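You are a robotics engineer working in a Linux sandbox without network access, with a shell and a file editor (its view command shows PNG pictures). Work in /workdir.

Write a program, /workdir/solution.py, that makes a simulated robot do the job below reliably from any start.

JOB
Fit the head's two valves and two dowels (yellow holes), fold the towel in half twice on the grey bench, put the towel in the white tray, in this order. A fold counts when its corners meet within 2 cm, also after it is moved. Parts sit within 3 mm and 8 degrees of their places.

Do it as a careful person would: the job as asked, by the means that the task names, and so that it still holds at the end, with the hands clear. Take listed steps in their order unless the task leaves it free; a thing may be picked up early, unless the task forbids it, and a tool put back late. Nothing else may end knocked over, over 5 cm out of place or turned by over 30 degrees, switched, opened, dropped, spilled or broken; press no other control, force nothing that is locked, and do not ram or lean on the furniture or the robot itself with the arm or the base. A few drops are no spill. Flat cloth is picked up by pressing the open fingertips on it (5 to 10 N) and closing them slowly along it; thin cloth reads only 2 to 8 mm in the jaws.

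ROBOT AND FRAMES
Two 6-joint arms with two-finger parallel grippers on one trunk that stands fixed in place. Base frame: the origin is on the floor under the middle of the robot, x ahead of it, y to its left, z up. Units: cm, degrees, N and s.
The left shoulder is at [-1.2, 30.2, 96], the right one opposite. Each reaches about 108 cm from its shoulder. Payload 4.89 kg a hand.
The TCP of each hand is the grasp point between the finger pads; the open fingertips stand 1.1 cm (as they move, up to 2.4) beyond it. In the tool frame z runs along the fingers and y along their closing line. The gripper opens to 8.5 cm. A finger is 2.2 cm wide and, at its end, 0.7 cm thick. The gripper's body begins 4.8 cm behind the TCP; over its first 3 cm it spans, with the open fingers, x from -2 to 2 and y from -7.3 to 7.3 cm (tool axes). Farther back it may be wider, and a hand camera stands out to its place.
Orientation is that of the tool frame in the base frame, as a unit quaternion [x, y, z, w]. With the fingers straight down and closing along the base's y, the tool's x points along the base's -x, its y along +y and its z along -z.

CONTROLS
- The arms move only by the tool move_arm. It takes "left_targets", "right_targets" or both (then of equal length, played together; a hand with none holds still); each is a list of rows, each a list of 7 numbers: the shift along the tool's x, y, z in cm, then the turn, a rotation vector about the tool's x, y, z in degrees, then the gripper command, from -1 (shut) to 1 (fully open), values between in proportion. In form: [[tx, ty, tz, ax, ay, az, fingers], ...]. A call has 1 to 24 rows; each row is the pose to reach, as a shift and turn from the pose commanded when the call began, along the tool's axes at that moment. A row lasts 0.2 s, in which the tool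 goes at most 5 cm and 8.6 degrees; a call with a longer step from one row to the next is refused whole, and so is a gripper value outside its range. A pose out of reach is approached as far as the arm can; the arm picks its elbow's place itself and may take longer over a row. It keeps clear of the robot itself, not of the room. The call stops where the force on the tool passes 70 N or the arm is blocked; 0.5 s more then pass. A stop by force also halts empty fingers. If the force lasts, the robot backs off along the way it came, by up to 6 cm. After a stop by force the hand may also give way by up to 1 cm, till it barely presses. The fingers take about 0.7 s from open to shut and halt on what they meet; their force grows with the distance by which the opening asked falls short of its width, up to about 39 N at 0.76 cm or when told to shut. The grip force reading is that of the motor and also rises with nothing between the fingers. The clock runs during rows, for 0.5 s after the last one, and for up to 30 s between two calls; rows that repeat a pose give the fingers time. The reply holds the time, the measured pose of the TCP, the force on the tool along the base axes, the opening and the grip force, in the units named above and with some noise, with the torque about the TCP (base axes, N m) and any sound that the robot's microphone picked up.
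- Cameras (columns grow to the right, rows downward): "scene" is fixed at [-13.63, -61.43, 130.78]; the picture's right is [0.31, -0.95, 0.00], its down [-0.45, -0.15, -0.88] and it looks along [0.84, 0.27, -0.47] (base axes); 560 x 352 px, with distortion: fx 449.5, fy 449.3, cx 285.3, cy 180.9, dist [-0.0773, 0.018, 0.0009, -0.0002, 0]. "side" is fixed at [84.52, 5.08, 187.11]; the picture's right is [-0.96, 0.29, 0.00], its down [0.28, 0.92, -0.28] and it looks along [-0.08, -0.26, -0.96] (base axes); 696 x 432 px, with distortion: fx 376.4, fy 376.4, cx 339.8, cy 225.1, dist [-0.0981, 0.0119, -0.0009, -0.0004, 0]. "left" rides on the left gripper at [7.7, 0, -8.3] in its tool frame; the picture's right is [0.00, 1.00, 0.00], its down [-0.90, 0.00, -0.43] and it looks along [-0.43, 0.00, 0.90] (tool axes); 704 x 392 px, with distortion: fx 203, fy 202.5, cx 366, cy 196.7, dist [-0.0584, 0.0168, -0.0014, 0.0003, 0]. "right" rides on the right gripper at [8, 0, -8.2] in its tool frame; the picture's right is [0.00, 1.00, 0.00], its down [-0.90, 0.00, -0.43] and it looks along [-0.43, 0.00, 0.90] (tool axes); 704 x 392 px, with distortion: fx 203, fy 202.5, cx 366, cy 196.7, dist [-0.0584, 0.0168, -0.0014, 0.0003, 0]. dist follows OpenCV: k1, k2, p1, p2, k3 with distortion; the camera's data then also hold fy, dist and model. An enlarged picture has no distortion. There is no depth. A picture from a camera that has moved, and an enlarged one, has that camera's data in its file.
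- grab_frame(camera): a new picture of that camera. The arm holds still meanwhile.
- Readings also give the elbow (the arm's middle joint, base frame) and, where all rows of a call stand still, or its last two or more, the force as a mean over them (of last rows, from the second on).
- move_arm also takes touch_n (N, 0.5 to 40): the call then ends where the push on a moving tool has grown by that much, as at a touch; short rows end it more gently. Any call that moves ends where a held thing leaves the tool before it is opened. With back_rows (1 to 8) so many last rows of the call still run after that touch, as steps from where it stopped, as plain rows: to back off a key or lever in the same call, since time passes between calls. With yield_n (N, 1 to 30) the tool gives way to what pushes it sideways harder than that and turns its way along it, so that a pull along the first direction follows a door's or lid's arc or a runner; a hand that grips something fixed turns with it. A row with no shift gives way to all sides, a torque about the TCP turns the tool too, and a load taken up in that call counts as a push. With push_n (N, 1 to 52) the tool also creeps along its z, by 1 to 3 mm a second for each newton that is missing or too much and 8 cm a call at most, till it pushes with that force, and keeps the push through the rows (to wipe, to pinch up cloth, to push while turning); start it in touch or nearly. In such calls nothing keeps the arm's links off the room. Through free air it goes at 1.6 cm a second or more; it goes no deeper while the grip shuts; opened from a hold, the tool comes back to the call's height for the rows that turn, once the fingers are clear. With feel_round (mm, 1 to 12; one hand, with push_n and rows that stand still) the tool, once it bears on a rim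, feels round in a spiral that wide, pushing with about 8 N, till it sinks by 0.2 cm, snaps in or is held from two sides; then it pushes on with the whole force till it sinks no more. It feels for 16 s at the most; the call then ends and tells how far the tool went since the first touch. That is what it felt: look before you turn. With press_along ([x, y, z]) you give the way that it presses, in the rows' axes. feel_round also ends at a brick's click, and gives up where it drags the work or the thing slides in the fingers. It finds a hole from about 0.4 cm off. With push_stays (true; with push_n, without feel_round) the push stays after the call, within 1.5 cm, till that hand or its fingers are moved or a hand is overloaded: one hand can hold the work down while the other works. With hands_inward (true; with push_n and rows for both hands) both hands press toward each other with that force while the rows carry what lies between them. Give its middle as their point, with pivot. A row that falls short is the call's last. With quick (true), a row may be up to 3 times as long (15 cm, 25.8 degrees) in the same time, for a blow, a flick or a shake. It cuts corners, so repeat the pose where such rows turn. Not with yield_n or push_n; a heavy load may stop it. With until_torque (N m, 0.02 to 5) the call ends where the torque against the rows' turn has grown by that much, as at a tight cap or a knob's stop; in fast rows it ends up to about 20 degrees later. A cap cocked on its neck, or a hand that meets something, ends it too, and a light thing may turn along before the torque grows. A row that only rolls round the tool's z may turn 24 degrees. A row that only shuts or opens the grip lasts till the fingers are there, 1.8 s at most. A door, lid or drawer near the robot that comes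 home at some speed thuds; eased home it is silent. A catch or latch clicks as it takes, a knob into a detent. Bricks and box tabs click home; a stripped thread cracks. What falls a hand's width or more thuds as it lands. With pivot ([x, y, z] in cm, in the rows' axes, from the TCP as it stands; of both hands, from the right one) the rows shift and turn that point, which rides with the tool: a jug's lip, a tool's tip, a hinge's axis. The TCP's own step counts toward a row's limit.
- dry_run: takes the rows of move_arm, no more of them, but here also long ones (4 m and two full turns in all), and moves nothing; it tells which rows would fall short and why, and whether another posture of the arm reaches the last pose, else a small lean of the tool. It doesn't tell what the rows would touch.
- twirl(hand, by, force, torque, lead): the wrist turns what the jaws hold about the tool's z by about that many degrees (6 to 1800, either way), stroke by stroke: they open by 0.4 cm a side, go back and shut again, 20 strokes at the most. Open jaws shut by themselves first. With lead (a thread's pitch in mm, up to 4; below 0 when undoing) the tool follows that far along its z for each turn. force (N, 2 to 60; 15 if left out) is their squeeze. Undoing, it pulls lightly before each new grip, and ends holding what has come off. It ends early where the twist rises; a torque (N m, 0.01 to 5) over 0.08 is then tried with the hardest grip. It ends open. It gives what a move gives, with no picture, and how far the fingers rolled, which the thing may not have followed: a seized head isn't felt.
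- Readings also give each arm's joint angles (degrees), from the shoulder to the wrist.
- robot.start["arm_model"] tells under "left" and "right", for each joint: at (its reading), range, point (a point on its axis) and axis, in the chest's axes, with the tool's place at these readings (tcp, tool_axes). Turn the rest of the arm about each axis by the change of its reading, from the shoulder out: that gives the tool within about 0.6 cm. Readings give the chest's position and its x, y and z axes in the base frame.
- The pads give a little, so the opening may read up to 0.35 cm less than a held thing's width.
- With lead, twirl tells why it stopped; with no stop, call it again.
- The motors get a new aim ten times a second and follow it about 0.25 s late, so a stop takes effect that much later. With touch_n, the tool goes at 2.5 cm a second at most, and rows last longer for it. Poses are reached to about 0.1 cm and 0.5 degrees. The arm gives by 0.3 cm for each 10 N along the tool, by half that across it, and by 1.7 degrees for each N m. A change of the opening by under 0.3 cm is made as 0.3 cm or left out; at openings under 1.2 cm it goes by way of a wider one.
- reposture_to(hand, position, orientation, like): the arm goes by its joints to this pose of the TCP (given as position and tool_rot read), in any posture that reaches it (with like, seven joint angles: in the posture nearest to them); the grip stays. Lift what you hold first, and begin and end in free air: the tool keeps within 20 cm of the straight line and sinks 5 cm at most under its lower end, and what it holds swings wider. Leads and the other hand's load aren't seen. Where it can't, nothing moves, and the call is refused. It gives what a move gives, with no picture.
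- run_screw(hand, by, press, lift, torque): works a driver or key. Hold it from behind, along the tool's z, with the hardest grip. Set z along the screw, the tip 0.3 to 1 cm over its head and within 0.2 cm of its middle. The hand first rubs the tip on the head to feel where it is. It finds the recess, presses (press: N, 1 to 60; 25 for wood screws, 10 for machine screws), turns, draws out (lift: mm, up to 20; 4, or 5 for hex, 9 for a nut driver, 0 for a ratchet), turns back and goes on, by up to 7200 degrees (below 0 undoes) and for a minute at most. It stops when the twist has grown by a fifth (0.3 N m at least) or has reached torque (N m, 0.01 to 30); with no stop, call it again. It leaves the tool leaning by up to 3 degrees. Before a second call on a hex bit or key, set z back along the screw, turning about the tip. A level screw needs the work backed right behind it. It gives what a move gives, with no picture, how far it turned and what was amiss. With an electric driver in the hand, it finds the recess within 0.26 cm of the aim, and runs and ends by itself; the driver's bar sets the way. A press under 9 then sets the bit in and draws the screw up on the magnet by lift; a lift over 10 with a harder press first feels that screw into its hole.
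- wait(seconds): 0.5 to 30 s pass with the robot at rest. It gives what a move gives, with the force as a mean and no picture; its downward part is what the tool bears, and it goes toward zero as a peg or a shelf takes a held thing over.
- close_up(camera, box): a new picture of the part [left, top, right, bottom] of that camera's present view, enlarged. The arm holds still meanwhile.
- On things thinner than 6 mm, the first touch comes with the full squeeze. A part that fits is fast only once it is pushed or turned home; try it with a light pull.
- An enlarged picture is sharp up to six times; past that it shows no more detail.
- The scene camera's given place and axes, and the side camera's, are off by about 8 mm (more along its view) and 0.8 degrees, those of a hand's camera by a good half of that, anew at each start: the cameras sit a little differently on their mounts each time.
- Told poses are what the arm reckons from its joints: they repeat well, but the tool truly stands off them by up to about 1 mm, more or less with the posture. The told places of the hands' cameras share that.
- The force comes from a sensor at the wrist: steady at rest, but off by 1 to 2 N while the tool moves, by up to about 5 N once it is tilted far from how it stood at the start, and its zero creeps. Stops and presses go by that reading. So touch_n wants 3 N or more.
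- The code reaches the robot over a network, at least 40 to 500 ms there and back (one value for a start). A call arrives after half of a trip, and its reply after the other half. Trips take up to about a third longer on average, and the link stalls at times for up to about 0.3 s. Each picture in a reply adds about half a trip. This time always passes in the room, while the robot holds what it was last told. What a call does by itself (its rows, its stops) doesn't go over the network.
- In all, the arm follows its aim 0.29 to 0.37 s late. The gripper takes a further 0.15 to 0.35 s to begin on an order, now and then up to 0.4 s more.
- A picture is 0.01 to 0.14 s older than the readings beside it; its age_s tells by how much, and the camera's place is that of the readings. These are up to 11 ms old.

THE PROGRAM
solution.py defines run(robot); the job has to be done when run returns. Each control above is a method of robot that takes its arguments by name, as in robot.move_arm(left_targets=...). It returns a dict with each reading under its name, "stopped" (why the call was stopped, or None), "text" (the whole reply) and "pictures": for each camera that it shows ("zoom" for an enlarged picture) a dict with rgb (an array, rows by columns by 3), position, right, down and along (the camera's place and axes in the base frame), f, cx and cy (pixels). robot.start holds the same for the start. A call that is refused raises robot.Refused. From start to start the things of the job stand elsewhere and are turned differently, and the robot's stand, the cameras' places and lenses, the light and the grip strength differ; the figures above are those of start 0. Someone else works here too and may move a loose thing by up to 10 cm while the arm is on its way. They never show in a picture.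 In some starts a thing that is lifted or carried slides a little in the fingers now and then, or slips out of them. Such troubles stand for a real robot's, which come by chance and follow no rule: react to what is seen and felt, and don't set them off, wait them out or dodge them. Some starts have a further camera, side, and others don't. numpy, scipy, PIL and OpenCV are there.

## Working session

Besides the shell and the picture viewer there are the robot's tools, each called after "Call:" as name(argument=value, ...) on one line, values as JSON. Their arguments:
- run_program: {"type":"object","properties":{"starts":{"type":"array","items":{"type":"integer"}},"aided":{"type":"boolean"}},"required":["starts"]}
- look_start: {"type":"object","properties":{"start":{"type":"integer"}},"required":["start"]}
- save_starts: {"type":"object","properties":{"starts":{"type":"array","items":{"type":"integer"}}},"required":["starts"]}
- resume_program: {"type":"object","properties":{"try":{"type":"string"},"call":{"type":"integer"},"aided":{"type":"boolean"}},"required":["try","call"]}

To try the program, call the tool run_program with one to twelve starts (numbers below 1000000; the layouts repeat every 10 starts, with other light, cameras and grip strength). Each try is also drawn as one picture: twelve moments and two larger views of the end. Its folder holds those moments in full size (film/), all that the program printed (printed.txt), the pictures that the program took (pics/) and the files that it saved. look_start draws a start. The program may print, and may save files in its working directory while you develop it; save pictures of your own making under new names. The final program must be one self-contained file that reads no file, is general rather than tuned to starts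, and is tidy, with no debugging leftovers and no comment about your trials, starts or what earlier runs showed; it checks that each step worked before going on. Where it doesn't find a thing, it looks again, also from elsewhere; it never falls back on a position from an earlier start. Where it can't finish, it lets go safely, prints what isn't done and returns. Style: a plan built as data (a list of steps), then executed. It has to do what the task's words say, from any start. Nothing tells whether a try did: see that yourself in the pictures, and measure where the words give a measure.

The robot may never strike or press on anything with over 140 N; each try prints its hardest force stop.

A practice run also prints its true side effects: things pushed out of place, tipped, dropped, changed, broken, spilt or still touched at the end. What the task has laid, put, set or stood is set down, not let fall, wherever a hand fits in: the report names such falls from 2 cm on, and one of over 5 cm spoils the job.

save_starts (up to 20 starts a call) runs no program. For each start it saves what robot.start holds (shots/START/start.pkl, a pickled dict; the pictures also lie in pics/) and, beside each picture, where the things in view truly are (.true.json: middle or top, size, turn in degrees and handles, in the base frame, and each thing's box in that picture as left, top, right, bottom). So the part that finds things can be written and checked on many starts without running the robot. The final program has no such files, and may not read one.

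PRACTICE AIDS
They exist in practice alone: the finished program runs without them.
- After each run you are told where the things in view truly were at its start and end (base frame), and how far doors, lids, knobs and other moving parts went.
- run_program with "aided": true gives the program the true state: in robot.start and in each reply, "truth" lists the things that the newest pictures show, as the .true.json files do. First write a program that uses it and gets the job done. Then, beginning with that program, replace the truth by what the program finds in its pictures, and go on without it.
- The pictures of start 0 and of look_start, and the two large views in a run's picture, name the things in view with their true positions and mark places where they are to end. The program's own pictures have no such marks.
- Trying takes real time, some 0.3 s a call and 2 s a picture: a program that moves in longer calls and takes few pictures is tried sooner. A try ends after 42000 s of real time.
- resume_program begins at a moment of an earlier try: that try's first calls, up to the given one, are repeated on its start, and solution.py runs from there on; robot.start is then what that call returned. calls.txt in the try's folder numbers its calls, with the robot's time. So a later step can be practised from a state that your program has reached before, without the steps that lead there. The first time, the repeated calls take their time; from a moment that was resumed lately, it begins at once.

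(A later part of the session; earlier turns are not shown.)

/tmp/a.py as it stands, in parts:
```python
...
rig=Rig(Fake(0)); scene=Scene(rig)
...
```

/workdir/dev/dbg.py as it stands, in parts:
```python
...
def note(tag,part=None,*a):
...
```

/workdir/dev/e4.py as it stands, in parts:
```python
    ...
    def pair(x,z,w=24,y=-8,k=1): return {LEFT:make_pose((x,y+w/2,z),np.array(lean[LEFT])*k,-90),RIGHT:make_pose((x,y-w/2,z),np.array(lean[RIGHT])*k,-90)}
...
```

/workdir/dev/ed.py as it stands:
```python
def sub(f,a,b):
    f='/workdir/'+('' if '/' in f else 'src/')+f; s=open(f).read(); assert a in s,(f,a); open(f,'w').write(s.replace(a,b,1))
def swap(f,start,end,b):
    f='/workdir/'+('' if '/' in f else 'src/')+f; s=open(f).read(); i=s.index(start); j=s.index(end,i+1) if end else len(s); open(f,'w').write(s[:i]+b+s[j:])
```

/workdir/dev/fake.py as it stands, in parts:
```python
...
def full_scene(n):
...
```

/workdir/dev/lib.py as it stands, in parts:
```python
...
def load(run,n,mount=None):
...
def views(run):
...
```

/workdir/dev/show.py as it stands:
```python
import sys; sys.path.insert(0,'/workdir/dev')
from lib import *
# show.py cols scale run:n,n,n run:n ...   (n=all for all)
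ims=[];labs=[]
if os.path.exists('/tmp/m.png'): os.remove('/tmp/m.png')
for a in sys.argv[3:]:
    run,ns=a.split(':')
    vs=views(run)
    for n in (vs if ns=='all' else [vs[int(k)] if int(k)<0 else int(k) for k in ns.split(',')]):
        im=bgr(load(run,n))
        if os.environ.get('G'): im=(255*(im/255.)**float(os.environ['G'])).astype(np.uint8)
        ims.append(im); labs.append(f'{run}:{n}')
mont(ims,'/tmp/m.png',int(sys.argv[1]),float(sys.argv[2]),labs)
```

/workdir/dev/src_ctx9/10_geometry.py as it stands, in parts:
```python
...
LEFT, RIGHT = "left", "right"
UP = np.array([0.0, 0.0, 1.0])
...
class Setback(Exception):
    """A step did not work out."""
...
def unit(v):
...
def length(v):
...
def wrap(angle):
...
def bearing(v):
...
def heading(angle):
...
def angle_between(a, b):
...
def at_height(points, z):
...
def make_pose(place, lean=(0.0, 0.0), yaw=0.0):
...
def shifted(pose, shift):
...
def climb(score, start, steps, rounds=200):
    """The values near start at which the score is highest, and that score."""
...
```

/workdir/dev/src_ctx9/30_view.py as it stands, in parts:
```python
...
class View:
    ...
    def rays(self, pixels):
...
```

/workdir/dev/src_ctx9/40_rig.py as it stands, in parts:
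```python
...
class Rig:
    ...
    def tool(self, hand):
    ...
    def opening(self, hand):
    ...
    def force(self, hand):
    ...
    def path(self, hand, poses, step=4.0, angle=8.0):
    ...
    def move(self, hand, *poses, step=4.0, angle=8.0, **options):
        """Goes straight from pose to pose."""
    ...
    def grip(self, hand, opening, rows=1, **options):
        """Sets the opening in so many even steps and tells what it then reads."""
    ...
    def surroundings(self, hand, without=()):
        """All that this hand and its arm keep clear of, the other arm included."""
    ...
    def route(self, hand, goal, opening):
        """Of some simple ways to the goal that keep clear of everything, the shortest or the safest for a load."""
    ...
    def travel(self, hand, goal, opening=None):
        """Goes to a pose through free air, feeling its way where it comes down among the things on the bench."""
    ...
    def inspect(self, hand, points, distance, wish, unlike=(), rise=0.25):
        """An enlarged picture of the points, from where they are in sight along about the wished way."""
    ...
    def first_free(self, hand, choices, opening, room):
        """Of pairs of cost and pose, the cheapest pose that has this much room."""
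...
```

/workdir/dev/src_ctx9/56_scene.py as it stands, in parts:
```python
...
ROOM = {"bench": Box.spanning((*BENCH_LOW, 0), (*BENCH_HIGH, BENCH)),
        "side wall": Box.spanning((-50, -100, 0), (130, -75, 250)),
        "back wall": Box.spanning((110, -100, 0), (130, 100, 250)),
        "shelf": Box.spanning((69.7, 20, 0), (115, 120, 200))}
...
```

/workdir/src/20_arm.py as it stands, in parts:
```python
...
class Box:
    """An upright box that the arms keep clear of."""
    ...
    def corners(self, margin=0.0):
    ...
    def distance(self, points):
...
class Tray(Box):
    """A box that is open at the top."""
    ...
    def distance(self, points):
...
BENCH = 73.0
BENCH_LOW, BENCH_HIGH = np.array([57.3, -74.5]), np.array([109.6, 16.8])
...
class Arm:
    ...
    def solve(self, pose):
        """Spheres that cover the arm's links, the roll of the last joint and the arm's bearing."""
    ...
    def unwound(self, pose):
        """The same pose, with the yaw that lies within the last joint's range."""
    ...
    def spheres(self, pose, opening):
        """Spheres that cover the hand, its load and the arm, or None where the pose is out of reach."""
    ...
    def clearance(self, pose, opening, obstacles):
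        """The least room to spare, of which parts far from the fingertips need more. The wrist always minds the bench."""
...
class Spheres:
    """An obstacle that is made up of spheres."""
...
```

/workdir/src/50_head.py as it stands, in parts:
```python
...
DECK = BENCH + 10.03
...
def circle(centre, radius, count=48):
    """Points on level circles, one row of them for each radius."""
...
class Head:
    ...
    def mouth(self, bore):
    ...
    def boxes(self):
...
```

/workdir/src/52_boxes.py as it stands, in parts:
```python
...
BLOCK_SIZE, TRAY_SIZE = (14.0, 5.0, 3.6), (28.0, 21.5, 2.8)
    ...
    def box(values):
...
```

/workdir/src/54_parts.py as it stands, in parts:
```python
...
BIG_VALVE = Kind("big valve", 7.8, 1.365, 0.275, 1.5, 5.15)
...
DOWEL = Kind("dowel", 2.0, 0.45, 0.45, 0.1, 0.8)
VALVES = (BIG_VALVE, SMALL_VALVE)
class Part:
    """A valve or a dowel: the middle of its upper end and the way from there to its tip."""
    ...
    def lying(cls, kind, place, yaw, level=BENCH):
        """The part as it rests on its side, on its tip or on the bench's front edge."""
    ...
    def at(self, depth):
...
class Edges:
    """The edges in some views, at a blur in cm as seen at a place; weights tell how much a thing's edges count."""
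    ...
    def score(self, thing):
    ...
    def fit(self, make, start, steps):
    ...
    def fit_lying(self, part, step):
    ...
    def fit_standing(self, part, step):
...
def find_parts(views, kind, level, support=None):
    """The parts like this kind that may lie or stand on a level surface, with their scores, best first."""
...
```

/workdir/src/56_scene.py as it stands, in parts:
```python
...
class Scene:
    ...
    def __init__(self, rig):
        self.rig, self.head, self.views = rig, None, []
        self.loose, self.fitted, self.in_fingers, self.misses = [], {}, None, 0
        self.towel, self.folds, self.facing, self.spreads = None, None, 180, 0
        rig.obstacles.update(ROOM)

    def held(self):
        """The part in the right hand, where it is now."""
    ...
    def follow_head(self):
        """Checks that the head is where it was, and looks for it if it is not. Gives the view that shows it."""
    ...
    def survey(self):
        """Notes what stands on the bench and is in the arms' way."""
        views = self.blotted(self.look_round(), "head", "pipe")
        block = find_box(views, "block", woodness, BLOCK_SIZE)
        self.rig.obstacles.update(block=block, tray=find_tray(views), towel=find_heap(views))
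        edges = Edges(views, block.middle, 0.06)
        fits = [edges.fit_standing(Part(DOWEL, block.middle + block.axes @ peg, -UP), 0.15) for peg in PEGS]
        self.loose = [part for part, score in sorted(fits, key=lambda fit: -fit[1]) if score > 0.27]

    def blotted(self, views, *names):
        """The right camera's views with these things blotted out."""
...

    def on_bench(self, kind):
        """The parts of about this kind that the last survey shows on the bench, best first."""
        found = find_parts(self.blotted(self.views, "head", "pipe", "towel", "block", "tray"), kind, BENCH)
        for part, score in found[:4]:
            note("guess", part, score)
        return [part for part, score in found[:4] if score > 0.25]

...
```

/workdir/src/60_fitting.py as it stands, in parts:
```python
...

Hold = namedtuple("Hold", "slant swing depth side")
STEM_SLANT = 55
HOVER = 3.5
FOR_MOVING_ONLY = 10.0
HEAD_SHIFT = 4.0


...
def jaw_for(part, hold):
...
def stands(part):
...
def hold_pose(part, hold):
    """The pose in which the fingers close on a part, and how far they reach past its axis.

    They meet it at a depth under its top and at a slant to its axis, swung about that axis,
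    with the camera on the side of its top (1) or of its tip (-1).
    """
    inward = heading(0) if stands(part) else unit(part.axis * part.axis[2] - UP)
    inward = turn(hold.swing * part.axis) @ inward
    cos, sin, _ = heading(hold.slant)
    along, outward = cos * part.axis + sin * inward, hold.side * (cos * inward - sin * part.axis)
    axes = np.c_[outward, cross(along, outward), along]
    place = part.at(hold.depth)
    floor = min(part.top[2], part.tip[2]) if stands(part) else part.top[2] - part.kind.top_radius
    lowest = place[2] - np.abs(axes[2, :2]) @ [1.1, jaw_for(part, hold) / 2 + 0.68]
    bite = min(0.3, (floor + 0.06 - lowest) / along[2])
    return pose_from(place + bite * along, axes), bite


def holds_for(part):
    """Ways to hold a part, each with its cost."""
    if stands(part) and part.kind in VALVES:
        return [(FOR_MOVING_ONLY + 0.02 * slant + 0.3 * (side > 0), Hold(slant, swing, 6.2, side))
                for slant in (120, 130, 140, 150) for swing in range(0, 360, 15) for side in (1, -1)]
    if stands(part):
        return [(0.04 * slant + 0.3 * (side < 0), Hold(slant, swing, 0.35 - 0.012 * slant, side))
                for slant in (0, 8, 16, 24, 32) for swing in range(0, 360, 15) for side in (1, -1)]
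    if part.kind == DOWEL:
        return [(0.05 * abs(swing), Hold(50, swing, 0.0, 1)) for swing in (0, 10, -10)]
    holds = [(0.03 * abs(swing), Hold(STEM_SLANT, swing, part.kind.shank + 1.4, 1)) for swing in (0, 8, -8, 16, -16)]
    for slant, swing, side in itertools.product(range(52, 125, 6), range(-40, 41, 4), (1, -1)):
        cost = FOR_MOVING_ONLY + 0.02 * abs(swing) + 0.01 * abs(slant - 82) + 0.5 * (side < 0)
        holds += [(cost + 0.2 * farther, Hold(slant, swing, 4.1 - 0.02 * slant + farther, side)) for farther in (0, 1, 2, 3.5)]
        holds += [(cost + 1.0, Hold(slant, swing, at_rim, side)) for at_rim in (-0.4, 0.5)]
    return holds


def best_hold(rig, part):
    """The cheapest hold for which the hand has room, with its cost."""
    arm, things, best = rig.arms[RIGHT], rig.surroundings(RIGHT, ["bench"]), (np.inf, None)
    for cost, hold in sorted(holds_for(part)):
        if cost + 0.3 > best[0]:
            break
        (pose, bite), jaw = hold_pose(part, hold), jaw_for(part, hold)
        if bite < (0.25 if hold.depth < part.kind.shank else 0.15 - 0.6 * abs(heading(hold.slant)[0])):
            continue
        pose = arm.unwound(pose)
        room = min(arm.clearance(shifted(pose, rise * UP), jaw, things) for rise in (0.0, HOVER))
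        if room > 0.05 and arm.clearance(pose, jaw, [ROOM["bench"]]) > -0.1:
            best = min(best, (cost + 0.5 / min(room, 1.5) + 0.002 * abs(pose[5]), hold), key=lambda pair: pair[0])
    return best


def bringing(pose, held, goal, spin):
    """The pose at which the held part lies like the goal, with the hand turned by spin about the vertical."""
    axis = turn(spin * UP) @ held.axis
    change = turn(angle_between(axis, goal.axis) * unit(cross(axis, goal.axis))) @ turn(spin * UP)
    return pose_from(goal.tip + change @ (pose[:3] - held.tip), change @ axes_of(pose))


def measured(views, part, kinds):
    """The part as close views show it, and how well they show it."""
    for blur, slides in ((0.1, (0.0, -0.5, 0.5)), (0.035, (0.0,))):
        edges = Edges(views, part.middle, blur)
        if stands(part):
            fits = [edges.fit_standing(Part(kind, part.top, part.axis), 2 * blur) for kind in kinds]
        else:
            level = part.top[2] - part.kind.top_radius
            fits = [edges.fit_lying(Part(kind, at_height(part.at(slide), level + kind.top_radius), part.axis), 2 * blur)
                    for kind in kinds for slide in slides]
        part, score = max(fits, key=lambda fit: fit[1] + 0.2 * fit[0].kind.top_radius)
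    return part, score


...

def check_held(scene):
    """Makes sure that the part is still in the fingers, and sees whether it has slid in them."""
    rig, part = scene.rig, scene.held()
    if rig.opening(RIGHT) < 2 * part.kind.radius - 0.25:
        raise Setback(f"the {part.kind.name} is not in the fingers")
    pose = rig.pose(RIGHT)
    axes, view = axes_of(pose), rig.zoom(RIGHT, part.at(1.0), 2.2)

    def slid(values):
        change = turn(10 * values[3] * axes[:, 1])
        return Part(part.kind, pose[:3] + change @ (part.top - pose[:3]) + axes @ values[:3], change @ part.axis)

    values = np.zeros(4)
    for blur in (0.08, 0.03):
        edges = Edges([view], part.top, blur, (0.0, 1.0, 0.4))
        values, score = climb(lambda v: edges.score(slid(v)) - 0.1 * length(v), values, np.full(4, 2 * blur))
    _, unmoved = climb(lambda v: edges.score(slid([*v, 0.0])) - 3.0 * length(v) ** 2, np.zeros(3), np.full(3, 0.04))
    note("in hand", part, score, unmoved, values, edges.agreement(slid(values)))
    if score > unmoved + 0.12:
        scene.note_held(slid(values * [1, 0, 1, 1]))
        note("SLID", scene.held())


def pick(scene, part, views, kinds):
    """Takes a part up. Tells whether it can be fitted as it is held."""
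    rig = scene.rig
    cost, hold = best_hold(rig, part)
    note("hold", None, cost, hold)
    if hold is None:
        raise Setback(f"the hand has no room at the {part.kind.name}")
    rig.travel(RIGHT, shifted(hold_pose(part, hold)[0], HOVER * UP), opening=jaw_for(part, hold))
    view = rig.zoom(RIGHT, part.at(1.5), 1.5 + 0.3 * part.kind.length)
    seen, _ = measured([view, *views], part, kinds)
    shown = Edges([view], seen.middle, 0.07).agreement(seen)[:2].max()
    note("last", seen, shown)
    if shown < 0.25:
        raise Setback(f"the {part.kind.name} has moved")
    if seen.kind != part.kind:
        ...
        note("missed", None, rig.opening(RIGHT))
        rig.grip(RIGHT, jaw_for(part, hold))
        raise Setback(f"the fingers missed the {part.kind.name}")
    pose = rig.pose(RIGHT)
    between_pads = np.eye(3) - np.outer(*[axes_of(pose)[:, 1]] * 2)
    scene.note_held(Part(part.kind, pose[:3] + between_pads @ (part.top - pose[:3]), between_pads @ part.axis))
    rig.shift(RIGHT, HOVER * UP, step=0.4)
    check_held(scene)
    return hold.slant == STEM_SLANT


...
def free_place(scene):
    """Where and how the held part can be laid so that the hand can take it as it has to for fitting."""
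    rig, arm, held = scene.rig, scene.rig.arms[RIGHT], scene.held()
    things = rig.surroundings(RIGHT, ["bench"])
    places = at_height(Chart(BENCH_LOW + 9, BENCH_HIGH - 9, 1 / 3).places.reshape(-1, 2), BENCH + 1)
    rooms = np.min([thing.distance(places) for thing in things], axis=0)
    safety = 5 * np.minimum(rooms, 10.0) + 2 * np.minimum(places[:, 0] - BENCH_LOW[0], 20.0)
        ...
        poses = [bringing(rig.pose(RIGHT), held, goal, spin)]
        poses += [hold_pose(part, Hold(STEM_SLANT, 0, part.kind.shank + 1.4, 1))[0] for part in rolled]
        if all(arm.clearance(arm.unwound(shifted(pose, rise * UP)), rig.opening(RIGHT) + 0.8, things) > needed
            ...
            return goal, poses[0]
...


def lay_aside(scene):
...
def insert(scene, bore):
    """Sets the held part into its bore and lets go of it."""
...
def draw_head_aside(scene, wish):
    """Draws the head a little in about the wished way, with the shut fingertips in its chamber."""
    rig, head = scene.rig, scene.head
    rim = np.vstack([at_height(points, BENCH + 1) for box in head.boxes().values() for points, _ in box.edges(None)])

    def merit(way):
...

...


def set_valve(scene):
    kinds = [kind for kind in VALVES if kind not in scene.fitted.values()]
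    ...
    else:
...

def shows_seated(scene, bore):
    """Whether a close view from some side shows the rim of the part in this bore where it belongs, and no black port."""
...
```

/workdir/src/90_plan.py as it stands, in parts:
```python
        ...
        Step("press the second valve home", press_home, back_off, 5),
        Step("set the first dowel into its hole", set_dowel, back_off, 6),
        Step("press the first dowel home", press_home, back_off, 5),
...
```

View /workdir/runs/091_start91/film.png

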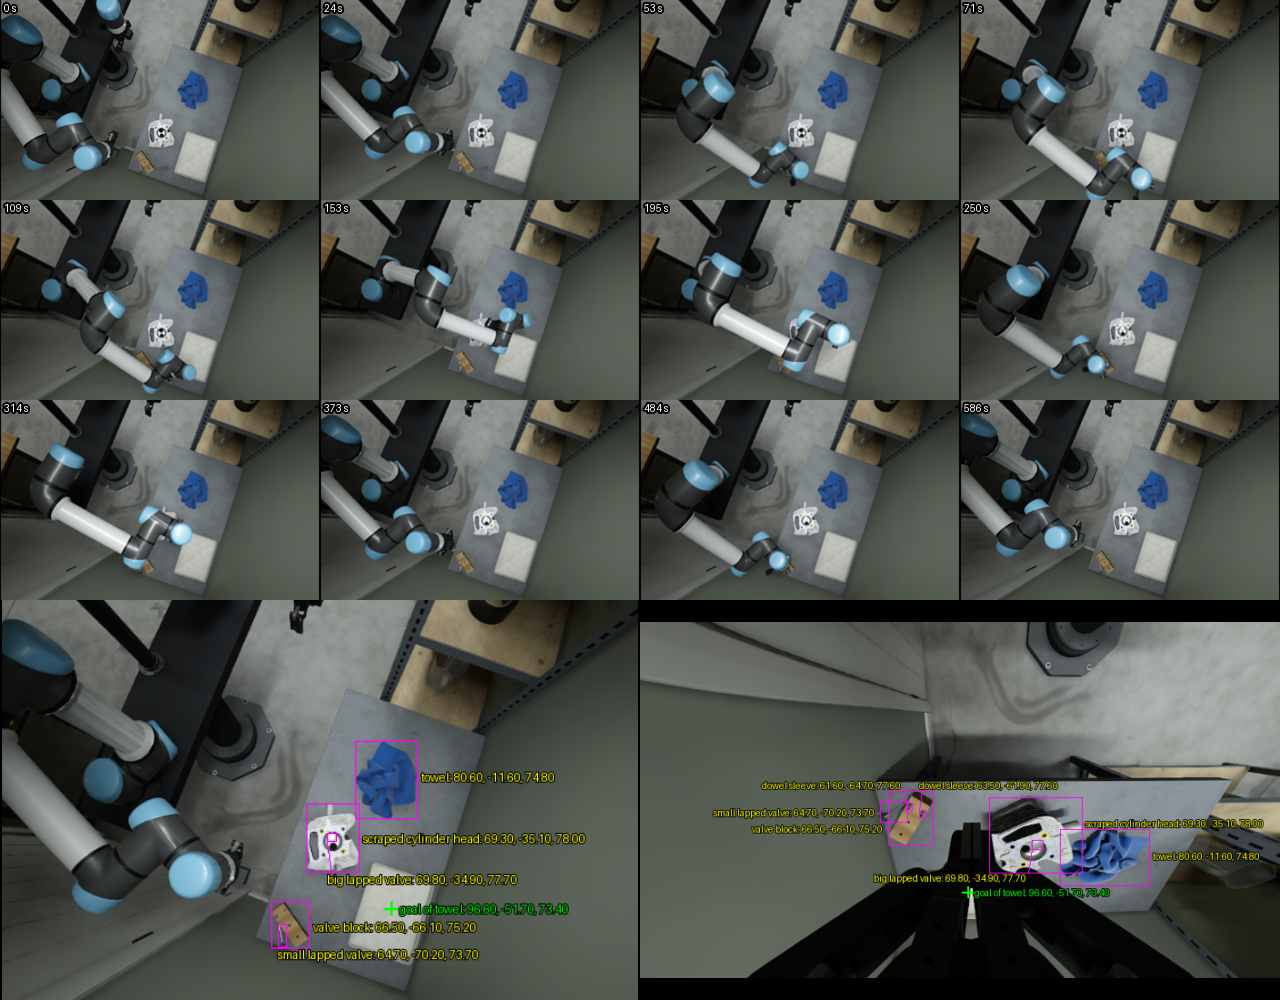

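```bash
cd /workdir && cat > /tmp/t5.py <<'E'
import sys; sys.path.insert(0,'/workdir/dev')
from fake import *
for n in range(10):
    s=full_scene(n); b=s.rig.obstacles['block']
    print(n,'block',b.middle[:2],round(b.yaw),'head',s.head.middle[:2],[(p.kind.name[:3],p.top[:2].round(1).tolist(),round(bearing(p.axis))) for p in s.loose])
E
python3 /tmp/t5.py; sed -n 60,125p src/50_head.py
```

```text
0 block [ 68.  -59.9] -4 head [ 68.37 -37.18] [('big', [70.3, -68.4], -158), ('sma', [76.6, -65.9], -104), ('dow', [63.4, -57.9], -180), ('dow', [63.1, -61.3], -180)]
1 block [ 66.5 -66.1] -34 head [ 70.09 -44.24] [('big', [81.3, -64.7], -153), ('sma', [64.8, -74.1], 91), ('dow', [63.5, -61.9], -180), ('dow', [61.6, -64.7], -180)]
2 block [ 73.8 -63.1] 1 head [ 68.78 -43.36] [('big', [78.3, -69.9], 48), ('sma', [61.7, -69.2], -167), ('dow', [69.0, -61.5], -180), ('dow', [69.1, -64.9], -180)]
3 block [ 66.3 -55.1] 0 head [ 71.53 -38.74] [('big', [69.4, -74.4], 35), ('sma', [74.2, -55.9], -137), ('dow', [61.5, -53.4], -180), ('dow', [61.5, -56.8], -180)]
4 block [ 71.6 -54.3] 18 head [ 69.67 -33.91] [('big', [81.5, -67.3], -141), ('sma', [67.4, -65.2], -24), ('dow', [66.5, -54.1], -180), ('dow', [67.5, -57.3], -180)]
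5 block [ 69.  -65.7] -11 head [ 74.24 -48.69] [('big', [59.7, -43.6], -72), ('sma', [92.1, -64.6], -85), ('dow', [64.6, -63.1], -180), ('dow', [63.9, -66.5], -180)]
6 block [ 73.4 -67.1] -3 head [ 70.44 -43.57] [('big', [72.7, -60.4], 20), ('sma', [66.6, -60.1], 176), ('dow', [68.7, -65.1], -180), ('dow', [68.5, -68.5], -180)]
7 block [ 69.  -65.6] 11 head [ 70.42 -37.5 ] [('big', [82.7, -65.3], 94), ('sma', [66.9, -58.2], 56), ('dow', [64.0, -64.8], -180), ('dow', [64.6, -68.1], -180)]
8 block [ 76.3 -62.2] -5 head [ 70.41 -42.05] [('big', [67.1, -69.5], -150), ('sma', [60.9, -63.2], 160), ('dow', [71.7, -60.0], -180), ('dow', [71.4, -63.4], -180)]
9 block [ 69.3 -62.3] 8 head [ 69.41 -43.37] [('big', [64.0, -71.0], 8), ('sma', [78.5, -60.9], -97), ('dow', [64.4, -61.2], -180), ('dow', [64.8, -64.6], -180)]
def fit_rings(views, holes):
    """The places of the two dowel holes and the camera's mount with which the views agree best."""
    seen = [(view.picture, np.linalg.norm(holes - centre, axis=1).argmin(), edge)
            for view in views for centre, edge in ring_pair(yellow_rings(view), 1.0) or ()]
    if len(seen) < 8:
        raise Setback("the yellow holes do not show")

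    def misfit(values):
        errors = [np.linalg.norm(View(picture, values[4:]).on_level(edge, DECK)[:, :2] - values[2 * k:2 * k + 2], axis=1)
                  - RING_RADIUS for picture, k, edge in seen]
        return np.concatenate([*errors, 0.05 * values[4:], [20 * (length(values[:2] - values[2:4]) - RING_SPACING)]])

    fit = least_squares(misfit, np.r_[holes[0][:2], holes[1][:2], np.zeros(6)], loss="soft_l1", f_scale=0.03)
    note("calibrated", None, len(seen), fit.x, np.percentile(np.abs(fit.fun), [50, 95]) * 10)
    if np.percentile(np.abs(fit.fun), 95) > 0.2:
        raise Setback("the views of the yellow holes disagree")
    return at_height(fit.x[:4].reshape(2, 2), DECK), fit.x[4:]


class Head:
    """The cylinder head. Its measures are given in the frame of its two yellow holes."""

    BORES = {"big guide": (1.055, -0.985, -4.0), "small guide": (-1.305, 0.905, -4.0),
             "first hole": (-RING_SPACING / 2, 0.0, 0.0), "second hole": (RING_SPACING / 2, 0.0, 0.0)}
    BOLT_HOLES = ((0.25, -5.0, 0.0), (-0.9, 4.9, 0.0))

    def __init__(self, holes):
        self.holes, self.middle = holes, holes.mean(axis=0)
        self.yaw = bearing(holes[1] - holes[0])

    @classmethod
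    def seen_in(cls, views, holes):
        """Of the two ways round that the head may lie, the one whose bolt holes are dark."""
        def contrast(head):
            values = [view.sample(view.smooth(1.0)[..., 1], circle(head.place(hole), [0.3, 0.8]))
                      for view in views for hole in cls.BOLT_HOLES]
            return np.mean([np.log((outer + 10) / (inner + 10)) * (inner > 0) * (outer > 0) for inner, outer in values])

        return max((cls(holes), cls(holes[::-1])), key=contrast)

    def followed(self, view):
        """The head as the view shows it near its known place, or None if it is not there."""
        blur = 0.09 * view.focal[0] / length(self.middle - view.place)
        yellow = cv2.GaussianBlur(yellowness(view)[1].astype(np.float32), (0, 0), blur)

        def moved(values):
            return self.middle + [*values[:2], 0.0] + (self.holes - self.middle) @ turn(10 * values[2] * UP).T

        def overlap(values):
            rings = [view.sample(yellow, circle(hole, RING_RADIUS + np.array([-0.09, 0.09]))) for hole in moved(values)]
            return np.mean([inner - outer for inner, outer in rings]) - 0.1 * length(values)

        values, score = climb(overlap, np.zeros(3), np.full(3, 0.1))
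        return Head(moved(values)) if score > 0.17 else None

    def place(self, local):
        return self.middle + turn(self.yaw * UP) @ local

    def mouth(self, bore):
        return self.place(self.BORES[bore])

    def boxes(self):
        return {"head": Box(self.place((-0.25, 0.6, -5.0)), (17.8, 17.5, 10.0), self.yaw - 125.2),
                "pipe": Box(self.place((7.6, -6.8, -6.0)), (3.4, 4.4, 8.0), self.yaw - 125.2)}
```

```bash
cd /workdir && rm -rf dev/src_ctx10 && cp -r src dev/src_ctx10 && cat src/30_view.py | sed -n 1,60p; grep -E "close|last|hold|SETB" runs/091_start86/log.txt | tr -d "[]'" | sed 's/, /,/g' | cut -c1-120 | sed -n 5,40p
```

```text
# ---------------------------------------------------------------- pictures

class View:
    """A picture with its camera; mount is the camera's shift and turn from its told place."""

    def __init__(self, picture, mount=np.zeros(6), hidden=()):
        self.picture, self.hidden = picture, hidden
        self.rgb = np.asarray(picture["rgb"])
        left, _, right = np.linalg.svd(np.array([picture[k] for k in ("right", "down", "along")]).T)
        self.place = np.asarray(picture["position"]) + left @ right @ mount[:3]
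        self.axes = left @ right @ turn(mount[3:])
        self.focal = np.array([picture["f"], picture.get("fy") or picture["f"]])
        self.centre = np.array([picture["cx"], picture["cy"]])
        self.dist = np.zeros(5) if picture.get("dist") is None else np.asarray(picture["dist"], float)

    def project(self, points):
        local = (np.asarray(points, float) - self.place) @ self.axes
        depth = np.maximum(local[..., 2], 1e-3)
        x, y = np.clip(local[..., 0] / depth, -9, 9), np.clip(local[..., 1] / depth, -9, 9)
        k1, k2, p1, p2, k3 = self.dist
        r2 = x * x + y * y
        radial = 1 + r2 * (k1 + r2 * (k2 + r2 * k3))
        bent = [x * radial + 2 * p1 * x * y + p2 * (r2 + 2 * x * x),
                y * radial + p1 * (r2 + 2 * y * y) + 2 * p2 * x * y]
        return np.stack(bent, axis=-1) * self.focal + self.centre

    def rays(self, pixels):
        plain = (np.asarray(pixels, float).reshape(-1, 1, 2) - self.centre) / self.focal
        plain = cv2.undistortPoints(plain, np.eye(3), self.dist)[:, 0]
        return at_height(plain, 1.0) @ self.axes.T

    def on_level(self, pixels, z):
        rays = self.rays(pixels)
        return self.place + rays * ((z - self.place[2]) / rays[:, 2:])

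    def sample(self, image, points):
        """The image's values where the points show; zero outside of it."""
        pixels = self.project(points).astype(np.float32)
        grid = pixels.reshape(-1, pixels.shape[-2], 2)
        values = cv2.remap(image, grid[..., 0], grid[..., 1], cv2.INTER_LINEAR)
        return values.reshape(pixels.shape[:-1] + image.shape[2:])

    def smooth(self, sigma):
        return cv2.GaussianBlur(self.rgb.astype(np.float32), (0, 0), sigma)

    def open_part(self):
        """An image that is 1 where the robot is not in the way."""
        mask = np.ones(self.rgb.shape[:2], np.float32)
        for corners in self.hidden:
            if ((corners - self.place) @ self.axes[:, 2]).min() > 0.3:
                pixels = np.clip(self.project(corners), -5000, 5000).astype(np.int32)
                cv2.fillConvexPoly(mask, cv2.convexHull(pixels), 0.0)
        return mask


class Chart:
    """A level grid of places, rows along x and columns along y, with scale cells per cm."""

    def __init__(self, low, high, scale):
        self.low, self.scale = np.asarray(low[:2], float), scale
58 100s hold 0.4 55,0,2.75,1
61 110s last small valve < small 0.07,0.06,0.02 tilt 83 83 > 0.65
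110 196s close big valve < big l 0.01,0.01,0.02 tilt 82 82 > 0.69
111 196s hold 11.47 124,8,3.62,1
114 205s last big valve < big l 0.06,0.03,0.02 tilt 82 82 > 0.43
120 219s SETBACK Setback(the right hand did not arrive (stopped in row 11 (right hand): the held thing left the tool; th
139 253s close big valve < dowel 26.43,-1.35,-3.78 tilt 0 82 > 0.15
143 258s close big valve < big l 8.12,-30.73,-1.08 tilt 65 82 > 0.23
147 264s close big valve < big l 0.28,-0.32,-1.08 tilt 65 82 > 0.42
148 264s hold 10.98 82,0,4.46,1
150 267s last big valve < big l 0.42,-0.27,-1.08 tilt 65 82 > 0.17
150 267s SETBACK Setback(the big valve has moved) 
169 300s close big valve < dowel 26.61,-1.31,-3.78 tilt 0 82 > 0.08
174 308s close big valve < big l 10.23,-30.54,-1.08 tilt 65 82 > 0.28
178 314s close big valve < big l 0.17,0.58,-1.08 tilt 65 82 > 0.21
182 324s close big valve < big l 6.31,-3.41,-0.68 tilt 65 82 > 0.21
187 332s close big valve < big l 9.08,-26.87,-0.68 tilt 65 82 > 0.2
187 332s SETBACK Setback(no part is where one seemed to be) 
219 402s close big valve < dowel 15.55,-1.84,-3.78 tilt 0 82 > 0.22
223 406s close big valve < dowel 28.5,-1.38,-3.78 tilt 0 82 > 0.12
227 412s close big valve < big l 0.11,-0.16,-1.08 tilt 65 82 > 0.19
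231 417s close big valve < big l 6.3,-30.96,-1.08 tilt 65 82 > 0.17
235 429s close big valve < big l 6.23,-3.49,-0.68 tilt 65 82 > 0.2
240 437s close big valve < big l 8.95,-26.61,-0.68 tilt 65 82 > 0.17
244 450s close big valve < small -6.61,-1.79,6.15 tilt 0 82 > 0.23
244 450s SETBACK Setback(no part is where one seemed to be) 
263 489s close big valve < big l 4.12,-30.24,-1.08 tilt 65 82 > 0.14
267 496s close big valve < big l 0.37,-0.32,-1.08 tilt 65 82 > 0.44
268 496s hold 10.97 82,0,4.46,1
270 499s last big valve < big l 0.42,-0.32,-1.08 tilt 65 82 > 0.15
270 499s SETBACK Setback(the big valve has moved) 
302 558s close big valve < big l 4.1,-30.52,-1.08 tilt 65 82 > 0.16
306 572s close big valve < big l 6.38,-3.4,-0.68 tilt 65 82 > 0.21
310 576s close big valve < dowel 15.72,-1.91,-3.38 tilt 0 82 > 0.36
314 589s close big valve < small -1.93,10.43,6.15 tilt 0 82 > 0.15
314 589s SETBACK Setback(no part is where one seemed to be) 
```

```bash
cd /workdir && cat > /tmp/t6.py <<'E'
import sys; sys.path.insert(0,'/workdir/dev')
from lib import *
import time,re
run='091_start86'
V=views(run)
def propped(views, part):
    edges = Edges(views, part.middle, 0.12)
    def make(values):
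        return Part(part.kind, values[:3], heading(values[3]) + values[4] * UP)
    steps = np.array([0.3, 0.3, 0.3, 4.0, 0.06])
    starts = [np.r_[part.at(slide) + lift * UP, bearing(part.axis), slope] for lift in (0, 0.8, 1.6, 2.4) for slope in (-0.6,-0.3, 0.0, 0.25, 0.5) for slide in (0,)]
    values, _ = max((climb(lambda v: edges.score(make(v)), start, steps) for start in starts), key=lambda fit: fit[1])
    return Edges(views, part.middle, 0.035).fit(make, values, steps / 4)
for l in open(f'runs/{run}/log.txt'):
    if ' close ' not in l: continue
    n=int(l.split()[0])
    if n<130 or n>330: continue
    k=V.index(n); vs=[load(run,V[k-1]),load(run,n)]
    # guess place: triangulate view centres
    A=np.zeros((3,3)); b=np.zeros(3)
    for v in vs:
        r=unit(v.rays(np.array(v.rgb.shape[1::-1])/2)[0]); M=np.eye(3)-np.outer(r,r); A+=M; b+=M@v.place
    c=np.linalg.solve(A,b)
    T=[t for t in vs[1].d['truth'] if t['name'].startswith('big l')]
    true=T and length(c-T[0]['centre'])<3.5
    if true:
        t=T[0]; best=None
        yaw=t['yaw']+90
        g=Part.lying(BIG_VALVE,np.array(t['centre'])-3.9*heading(yaw)+[0.3,-0.3,0],yaw+3)
        t0=time.time(); p,s=measured(vs,g,[BIG_VALVE]); q,s2=propped(vs,g)
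        print(n,'TRUE',round(s,2),round(s2,2),q.middle-t['centre'],round(angle_between(q.axis,-UP)),q.top,q.tip,'%.1fs'%(time.time()-t0))
    else:
        e=Edges(vs,c,0.1)
        lv=min((BENCH,BENCH+0.4,DECK),key=lambda z:abs(c[2]-1-z))
        g=max((Part.lying(BIG_VALVE,c-s*heading(y),y,lv) for y in range(0,360,4) for s in (1.5,2,2.5)),key=e.score)
        p,s=measured(vs,g,[BIG_VALVE]); q,s2=propped(vs,g)
        print(n,'false',c.round(0),round(s,2),round(s2,2))
E
python3 /tmp/t6.py
```

```text
139 false [ 97. -67.  74.] 0.16 0.18
143 false [106. -67.  74.] 0.21 0.41
147 TRUE 0.16 0.12 [ 0.38 -0.4  -1.35] 79 [ 96.37 -32.95  74.3 ] [ 94.79 -40.44  72.81] 1.2s
169 false [ 95. -67.  74.] 0.14 0.18
174 false [106. -67.  74.] 0.27 0.3
178 TRUE 0.1 0.12 [0.5  0.27 0.61] 121 [ 96.78 -32.86  73.51] [ 94.62 -39.2   77.5 ] 1.3s
182 false [103. -40.  74.] 0.19 0.35
187 false [104. -65.  74.] 0.19 0.26
219 false [ 83. -67.  74.] 0.15 0.32
223 false [ 98. -66.  74.] 0.09 0.14
227 TRUE 0.08 0.19 [ 0.33 -0.17 -0.7 ] 80 [ 95.77 -32.63  74.88] [ 95.3  -40.3   73.52] 1.2s
231 false [103. -68.  74.] 0.24 0.32
235 false [103. -40.  75.] 0.2 0.35
240 false [104. -65.  75.] 0.19 0.24
244 false [ 62. -44.  84.] 0.3 0.3
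263 false [ 97. -67.  74.] 0.15 0.15
267 TRUE 0.09 0.12 [-0.1   0.33  0.78] 107 [ 95.94 -32.34  74.51] [ 94.27 -39.59  76.84] 1.3s
302 false [ 97. -67.  74.] 0.16 0.16
306 false [103. -40.  74.] 0.19 0.34
310 false [ 83. -67.  75.] 0.36 0.49
314 false [ 70. -26.  84.] 0.15 0.28
```

```bash
cd /workdir && python3 dev/show.py 3 0.55 091_start86:145,147,150; python3 - <<'E'
import sys; sys.path.insert(0,'/workdir/dev')
from lib import *
v=load('091_start86',147); print([t for t in v.d['truth'] if t['name'].startswith('big l')])
E
```

```text
[{'name': 'big lapped valve', 'centre': [95.2, -36.3, 74.9], 'size': [2.8, 2.8, 7.8], 'yaw': 156.0, 'tilt': 65, 'foot_top_z': [71.5, 78.3]}]
```

View /tmp/m.png

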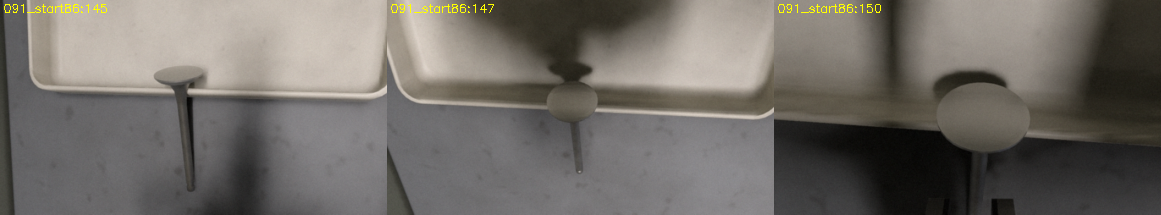

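```bash
cd /workdir && sed -i "s/yaw=t\['yaw'\]+90/yaw=86/" /tmp/t6.py && python3 /tmp/t6.py | grep TRUE
```

```text
147 TRUE 0.41 0.69 [ 0.08  0.05 -0.02] 64 [ 95.3  -39.75  76.59] [ 95.26 -32.74  73.16] 1.3s
178 TRUE 0.32 0.63 [ 0.08 -0.01  0.02] 69 [ 95.35 -39.94  76.34] [ 95.21 -32.68  73.5 ] 1.4s
227 TRUE 0.33 0.61 [ 0.05 -0.1  -0.02] 69 [ 95.31 -40.05  76.25] [ 95.19 -32.75  73.5 ] 1.3s
267 TRUE 0.42 0.63 [ 0.1  -0.03 -0.09] 62 [ 95.3  -39.76  76.67] [ 95.29 -32.9   72.96] 1.2s
```

```bash
cd /workdir && grep -n "best_hold\|\.misses\|\.loose\|avoid_all_but\|draw_head_aside\|on_bench(\|strayed(" src/*.py | grep -v "^src/60\|^src/56"; sed -n '/^def clear_lane/,/^def /p' src/84_towel.py src/80_folding.py | head -30
cat > dev/p1.py <<'E'
from ed import *
F='60_fitting.py'; S='56_scene.py'
sub(S,'''self.loose, self.fitted, self.in_fingers, self.misses = [], {}, None, 0
''','''self.pegs, self.loose, self.fitted, self.in_fingers = [], [], {}, None
        self.misses, self.doubted, self.block_slid = 0, [], False
''')
sub(S,'''        self.loose = [part for part, score in sorted(fits, key=lambda fit: -fit[1]) if score > 0.27]
''','''        self.pegs = [part for part, _ in sorted(fits, key=lambda fit: -fit[1])]
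        self.avoid([part for part, score in fits if score > 0.27 or length(part.top - self.pegs[0].top) < 5])
''')
swap(S,'    def on_bench(self, kind):',None,'''    def guesses(self, kinds):
        """Where the last survey shows parts of about these kinds: on the block's pegs, the bench or other things."""
        if DOWEL in kinds:
            yield from self.pegs[:2]
        found = find_parts(self.blotted(self.views, "head", "pipe", "towel", "block", "tray"), kinds[-1], BENCH)
        note("guess", None, [(part.middle[:2], score) for part, score in found[:4]])
        self.avoid(self.loose + [part for part, score in found[:len(kinds)] if score > 0.25])
        yield from (part for part, score in found[:4] if score > 0.22)
        if DOWEL in kinds:
            yield from self.pegs[2:]
        for name, level in (("tray", BENCH + Tray.FLOOR), ("head", DECK), ("block", BENCH + BLOCK_SIZE[2])):
            for part, score in find_parts(self.views, kinds[-1], level, self.rig.obstacles[name])[:2]:
                if score > 0.3 and all(length((part.top - self.head.mouth(bore))[:2]) > 1.5 for bore in self.fitted):
                    yield part

    def doubted_last(self, guesses):
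        """The guesses, with those put off at which the hand has already tried in vain."""
        put_off = []
        for guess in guesses:
            doubts = sum(length(guess.middle - place) < 1.5 for place in self.doubted)
            if doubts > 1:
                put_off.append(guess)
            else:
                yield guess
        yield from put_off

    def avoid(self, parts):
        self.loose = parts
        self.rig.obstacles["loose"] = Spheres(np.vstack([np.zeros((1, 4)), *(part.spheres() for part in parts)]))


''')
sub(F,'''Hold = namedtuple("Hold", "slant swing depth side")
STEM_SLANT = 55
''','''Hold = namedtuple("Hold", "slant swing depth side for_fitting", defaults=[False])
''')
sub(F,'HEAD_SHIFT = 4.0\n','HEAD_SHIFT, BLOCK_SHIFT = 4.0, 3.0\n')
sub(F,'''    floor = min(part.top[2], part.tip[2]) if stands(part) else part.top[2] - part.kind.top_radius
''','''    radii = (0.0, 0.0) if stands(part) else (part.kind.top_radius, part.kind.radius)
    floor = max(min(part.top[2] - radii[0], part.tip[2] - radii[1]), BENCH)
''')
sub(F,'''Hold(slant, swing, 0.35 - 0.012 * slant, side))''','''Hold(slant, swing, 0.35 - 0.012 * slant, side, True))''')
swap(F,'''    if part.kind == DOWEL:
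        return [(0.05''','def bringing','''    if part.kind == DOWEL:
        return [(0.05 * abs(swing), Hold(50, swing, 0.0, 1, True)) for swing in (0, 10, -10)] + [
            (FOR_MOVING_ONLY + 0.05 * abs(swing) + 0.01 * abs(slant - 90), Hold(slant, swing, slant / 40 - 1.25, 1))
            for slant in range(70, 131, 10) for swing in (0, 10, -10)]
    holds = [(0.03 * abs(swing), Hold(55, swing, part.kind.shank + 1.4, 1, True)) for swing in (0, 8, -8, 16, -16)]
    for slant, swing, side in itertools.product(range(52, 125, 6), range(-40, 41, 4), (1, -1)):
        cost = FOR_MOVING_ONLY + 0.02 * abs(swing) + 0.01 * abs(slant - 82) + 0.5 * (side < 0)
        holds += [(cost + 0.2 * past, Hold(slant, swing, 4.1 - 0.02 * slant + past, side)) for past in (0, 1, 2, 3.5)]
        holds += [(cost + 1.0, Hold(slant, swing, at_rim, side)) for at_rim in (-0.4, 0.5)]
    return holds


def best_hold(rig, part):
    """The cheapest hold for which the hand has room, with its cost."""
    arm, things, best = rig.arms[RIGHT], rig.surroundings(RIGHT, ["bench"]), (np.inf, None)
    for cost, hold in sorted(holds_for(part)):
        if cost + 0.3 > best[0]:
            break
        (pose, bite), jaw = hold_pose(part, hold), jaw_for(part, hold)
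        if bite < (0.25 if hold.depth < part.kind.shank else 0.15 - 0.6 * abs(heading(hold.slant)[0])):
            continue
        pose = arm.unwound(pose)
        room = min(arm.clearance(shifted(pose, rise * UP), jaw, things) for rise in (0.0, HOVER))
        if room > 0.05 and arm.clearance(pose, jaw, [ROOM["bench"]]) > -0.1:
            best = min(best, (cost + 0.5 / min(room, 1.5) + 0.002 * abs(pose[5]), hold), key=lambda pair: pair[0])
    return best


''')
swap(F,'def measured(','def check_held','''def propped(views, part):
    """The valve as close views show it if one of its ends rests on something, and how well they show it."""
    def placed(values):
        return Part(part.kind, values[:3], heading(values[3]) + values[4] * UP)

    edges, steps = Edges(views, part.middle, 0.12), np.array([0.3, 0.3, 0.3, 4.0, 0.06])
    fits = [climb(lambda values: edges.score(placed(values)), (*(part.top + lift * UP), bearing(part.axis), slope), steps)
            for lift in (0.0, 0.8, 1.6, 2.4) for slope in (-0.6, -0.3, 0.0, 0.25, 0.5)]
    return Edges(views, part.middle, 0.035).fit(placed, max(fits, key=lambda fit: fit[1])[0], steps / 4)


def measured(views, guess, kinds):
    """The part as close views show it, and how well they show it."""
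    def merit(fit):
        return fit[1] + 0.2 * fit[0].kind.top_radius

    part = guess
    for blur, slides in ((0.1, (0.0, -0.5, 0.5)), (0.035, (0.0,))):
        edges = Edges(views, part.middle, blur)
        if stands(part):
            fits = [edges.fit_standing(Part(kind, part.top, part.axis), 2 * blur) for kind in kinds]
        else:
            level = part.top[2] - part.kind.top_radius
            fits = [edges.fit_lying(Part(kind, at_height(part.at(slide), level + kind.top_radius), part.axis), 2 * blur)
                    for kind in kinds for slide in slides]
        part, score = max(fits, key=merit)
    if score < 0.5 and part.kind in VALVES and not stands(part):
        raised, better = max((propped(views, Part(kind, guess.top, guess.axis)) for kind in kinds), key=merit)
        note("propped", raised, score, better)
        if better - 0.18 > score:
            return raised, better - 0.18
    return part, score


def single_out(scene, guesses, kinds):
    """The first of the guessed parts that close views confirm, and those views."""
    for guess in guesses:
        views = []
        for wish in ((0.25, 0.0, -1.0), 0.6 * guess.axis - UP):
            views.append(scene.rig.inspect(RIGHT, guess.spheres()[::2, :3], 24, wish, views))
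        part, score = measured(views, guess, kinds)
        note("close", part, score)
        if score > 0.36:
            scene.avoid([other for other in scene.loose if length(other.middle - guess.middle) > 1.5])
            scene.doubted.append(guess.middle)
            scene.follow_head()
            return part, views
    raise Setback("no part is where one seemed to be")


''')
sub(F,'''def pick(scene, part, views, kinds):
    """Takes a part up. Tells whether it can be fitted as it is held."""
    rig = scene.rig
    cost, hold = best_hold(rig, part)
    note("hold", None, cost, hold)
    if hold is None:
''','''def helpful_shift(scene, part):
    """The shift of the block that gives the hand most room at a part, or None if none gives any."""
    rig, block, loose, best = scene.rig, scene.rig.obstacles["block"], scene.loose, (np.inf, None)
    others = [*rig.surroundings(RIGHT, ["bench", "block"]), Spheres(part.spheres())]
    for shift in circle(np.zeros(3), BLOCK_SHIFT, 16):
        foot = footprint(block) + shift
        if min(foot[:, 0].min() - BENCH_LOW[0], *(thing.distance(foot).min() for thing in others)) > 0.2:
            rig.obstacles["block"] = Box(block.middle + shift, BLOCK_SIZE, block.yaw)
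            scene.avoid([Part(DOWEL, other.top + shift, -UP) if other in scene.pegs else other for other in loose])
            best = min(best, (best_hold(rig, part)[0], shift), key=lambda pair: pair[0])
    rig.obstacles["block"] = block
    scene.avoid([*loose, part])
    return best[1]


def slide_block(scene, shift):
    """Takes the block by its sides and slides it over the bench."""
    rig, block, jaw = scene.rig, scene.rig.obstacles["block"], BLOCK_SIZE[1] + 1.6
    choices = []
    for along, lean, flip in itertools.product((0, -1.5, 1.5, -3, 3), (0, -15, 15, -30, 30), (0, 180)):
        pose = make_pose(block.middle + along * block.axes[:, 0], lean * block.axes[:, 0], wrap(block.yaw + flip))
        if min(rig.clearance(RIGHT, shifted(pose, shift + rise * UP), jaw, ["block"]) for rise in (0.0, 5.0)) > 0.3:
            choices.append((abs(along) + 0.1 * abs(lean) + 0.005 * abs(pose[5]), pose))
    pose = rig.first_free(RIGHT, choices, jaw, 0.3)
    rig.travel(RIGHT, shifted(pose, 5.0 * UP), opening=jaw)
    if not rig.move(RIGHT, pose, step=0.5, touch_n=5):
        if abs(rig.grip(RIGHT, BLOCK_SIZE[1] - 0.8, rows=6) - BLOCK_SIZE[1]) < 0.5:
            scene.block_slid = True
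            rig.shift(RIGHT, shift, step=0.3, touch_n=15)
        note("slid block", None, shift, rig.opening(RIGHT), rig.pose(RIGHT) - pose, rig.force(RIGHT))
        rig.grip(RIGHT, jaw, rows=3)
    rig.shift(RIGHT, 5.0 * UP, step=1.0)


def pick(scene, part, views, kinds):
    """Takes a part up. Tells whether it can be fitted as it is held."""
    rig = scene.rig
    if part.kind == DOWEL and not stands(part):
        part = min(part, Part(DOWEL, part.tip, -part.axis), key=lambda end: best_hold(rig, end)[0])
    _, hold = best_hold(rig, part)
    note("hold", None, _, hold)
    if hold is None:
        shift = None if scene.block_slid else helpful_shift(scene, part)
        if shift is not None:
            slide_block(scene, shift)
''')
sub(F,'    return hold.slant == STEM_SLANT','    return hold.for_fitting')
sub(F,'hold_pose(part, Hold(STEM_SLANT, 0, part.kind.shank + 1.4, 1))[0]','hold_pose(part, holds_for(part)[0][1])[0]')
sub(F,'''    rim = np.vstack([at_height(points, BENCH + 1) for box in head.boxes().values() for points, _ in box.edges(None)])
''','''    rim = np.vstack([footprint(box) for box in head.boxes().values()])
''')
sub(F,'def helpful_shift(','''def footprint(box):
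    return at_height(np.vstack([box.corners(), *(points for points, _ in box.edges(None))]), BENCH + 1)


def helpful_shift(''')
swap(F,'def set_valve(','def shows_seated','''def take(scene, kinds):
    """Gets a part of one of these kinds into the fingers, held so that it can be fitted."""
    if scene.held():
        guesses = [lay_aside(scene)]
    else:
        if scene.misses in (2, 4):
            scene.follow_head()
            from_block = heading(bearing(scene.head.middle - scene.rig.obstacles["block"].middle))
            draw_head_aside(scene, from_block + 0.75 * heading(90))
        scene.survey()
        scene.misses += 1
        guesses = scene.doubted_last(scene.guesses(kinds))
    for _ in range(3):
        for_fitting = pick(scene, *single_out(scene, guesses, kinds), kinds)
        scene.misses, scene.doubted = 0, []
        if for_fitting:
            return
        guesses = [lay_aside(scene)]
    raise Setback("the part cannot be held as it has to be")


def set_valve(scene):
    take(scene, [kind for kind in VALVES if kind not in scene.fitted.values()])
    insert(scene, "big guide" if scene.held().kind == BIG_VALVE else "small guide")


def set_dowel(scene):
    if not scene.held() or angle_between(scene.held().axis, scene.rig.tool(RIGHT)[1][:, 2]) > 60:
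        take(scene, [DOWEL])
    insert(scene, next(bore for bore in ("first hole", "second hole") if bore not in scene.fitted))


''')
sub('90_plan.py','set_dowel, back_off, 6','set_dowel, back_off, 9'); sub('90_plan.py','set_dowel, back_off, 6','set_dowel, back_off, 9')
E
python3 dev/p1.py && ./build.sh && echo ok
```

```text
src/84_towel.py:116:        draw_head_aside(scene, heading(-90))
def clear_lane(scene):
    """Draws the head a little to the right if the bench is too narrow for the towel on its left."""
    if beside_head(scene.rig) > max(LANES):
        scene.survey()
        draw_head_aside(scene, heading(-90))


def laying(y, span, hanging, lying, dip=3.0):
ok
```

```bash
cd /workdir && cat > dev/p1.py <<'E'
from ed import *
F='60_fitting.py'
sub(F,'''        if score > 0.36:
            scene.avoid([other for other in scene.loose if length(other.middle - guess.middle) > 1.5])
''','''        scene.avoid([other for other in scene.loose if length(other.middle - guess.middle) > 1.5])
        if score > 0.36:
''')
E
python3 dev/p1.py; cat > /tmp/t7.py <<'E'
import sys; sys.path.insert(0,'/workdir/dev')
from fake import *
import time
def rooms(rig,part,hold):
    arm=rig.arms[RIGHT]; pose=arm.unwound(hold_pose(part,hold)[0]); jaw=jaw_for(part,hold)
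    r={k:round(min(arm.clearance(shifted(pose,z*UP),jaw,[t]) for z in (0,3.5)),2) for k,t in rig.obstacles.items() if k!='bench'}
    return {k:v for k,v in r.items() if v<1.2}
def job(n,k):
    scene=full_scene(n); rig=scene.rig; part=scene.loose[k]; scene.pegs=scene.loose[2:]
    scene.avoid([p for p in scene.loose if p is not part]); t=time.time(); c0=best_hold(rig,part)[0]
    shift=helpful_shift(scene,part); out=[n,part.kind.name,round(c0,1),shift,'%.0fs'%(time.time()-t)]
    if shift is not None:
        def trav(h,pose,opening=None): out.append(pose.round(1)); rig.route(h,pose,opening); raise KeyError
        rig.travel=trav
        try: slide_block(scene,shift)
        except KeyError: pass
        except Setback as e: out.append(e)
    return out
if __name__=='__main__':
    from multiprocessing import Pool
    with Pool(2) as p:
        for r in p.starmap(job,eval(sys.argv[1])): print(*r)
E
python3 /tmp/t7.py "[(1,1),(2,0),(9,0),(9,1),(3,0),(8,0)]"
```

```text
1 small valve 14.3 [3. 0. 0.] 12s the right hand has no room
2 big valve 15.2 [0. 3. 0.] 11s the right hand has no room
9 big valve 14.2 [-2.12  2.12  0.  ] 16s the right hand has no room
9 small valve 6.9 [-1.15  2.77  0.  ] 2s the right hand has no room
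3 big valve 11.5 [ 2.12 -2.12  0.  ] 2s [ 64.8 -55.1  79.8  30.    0.    0. ]
8 big valve 1.7 [-1.15  2.77  0.  ] 2s the right hand has no room
```

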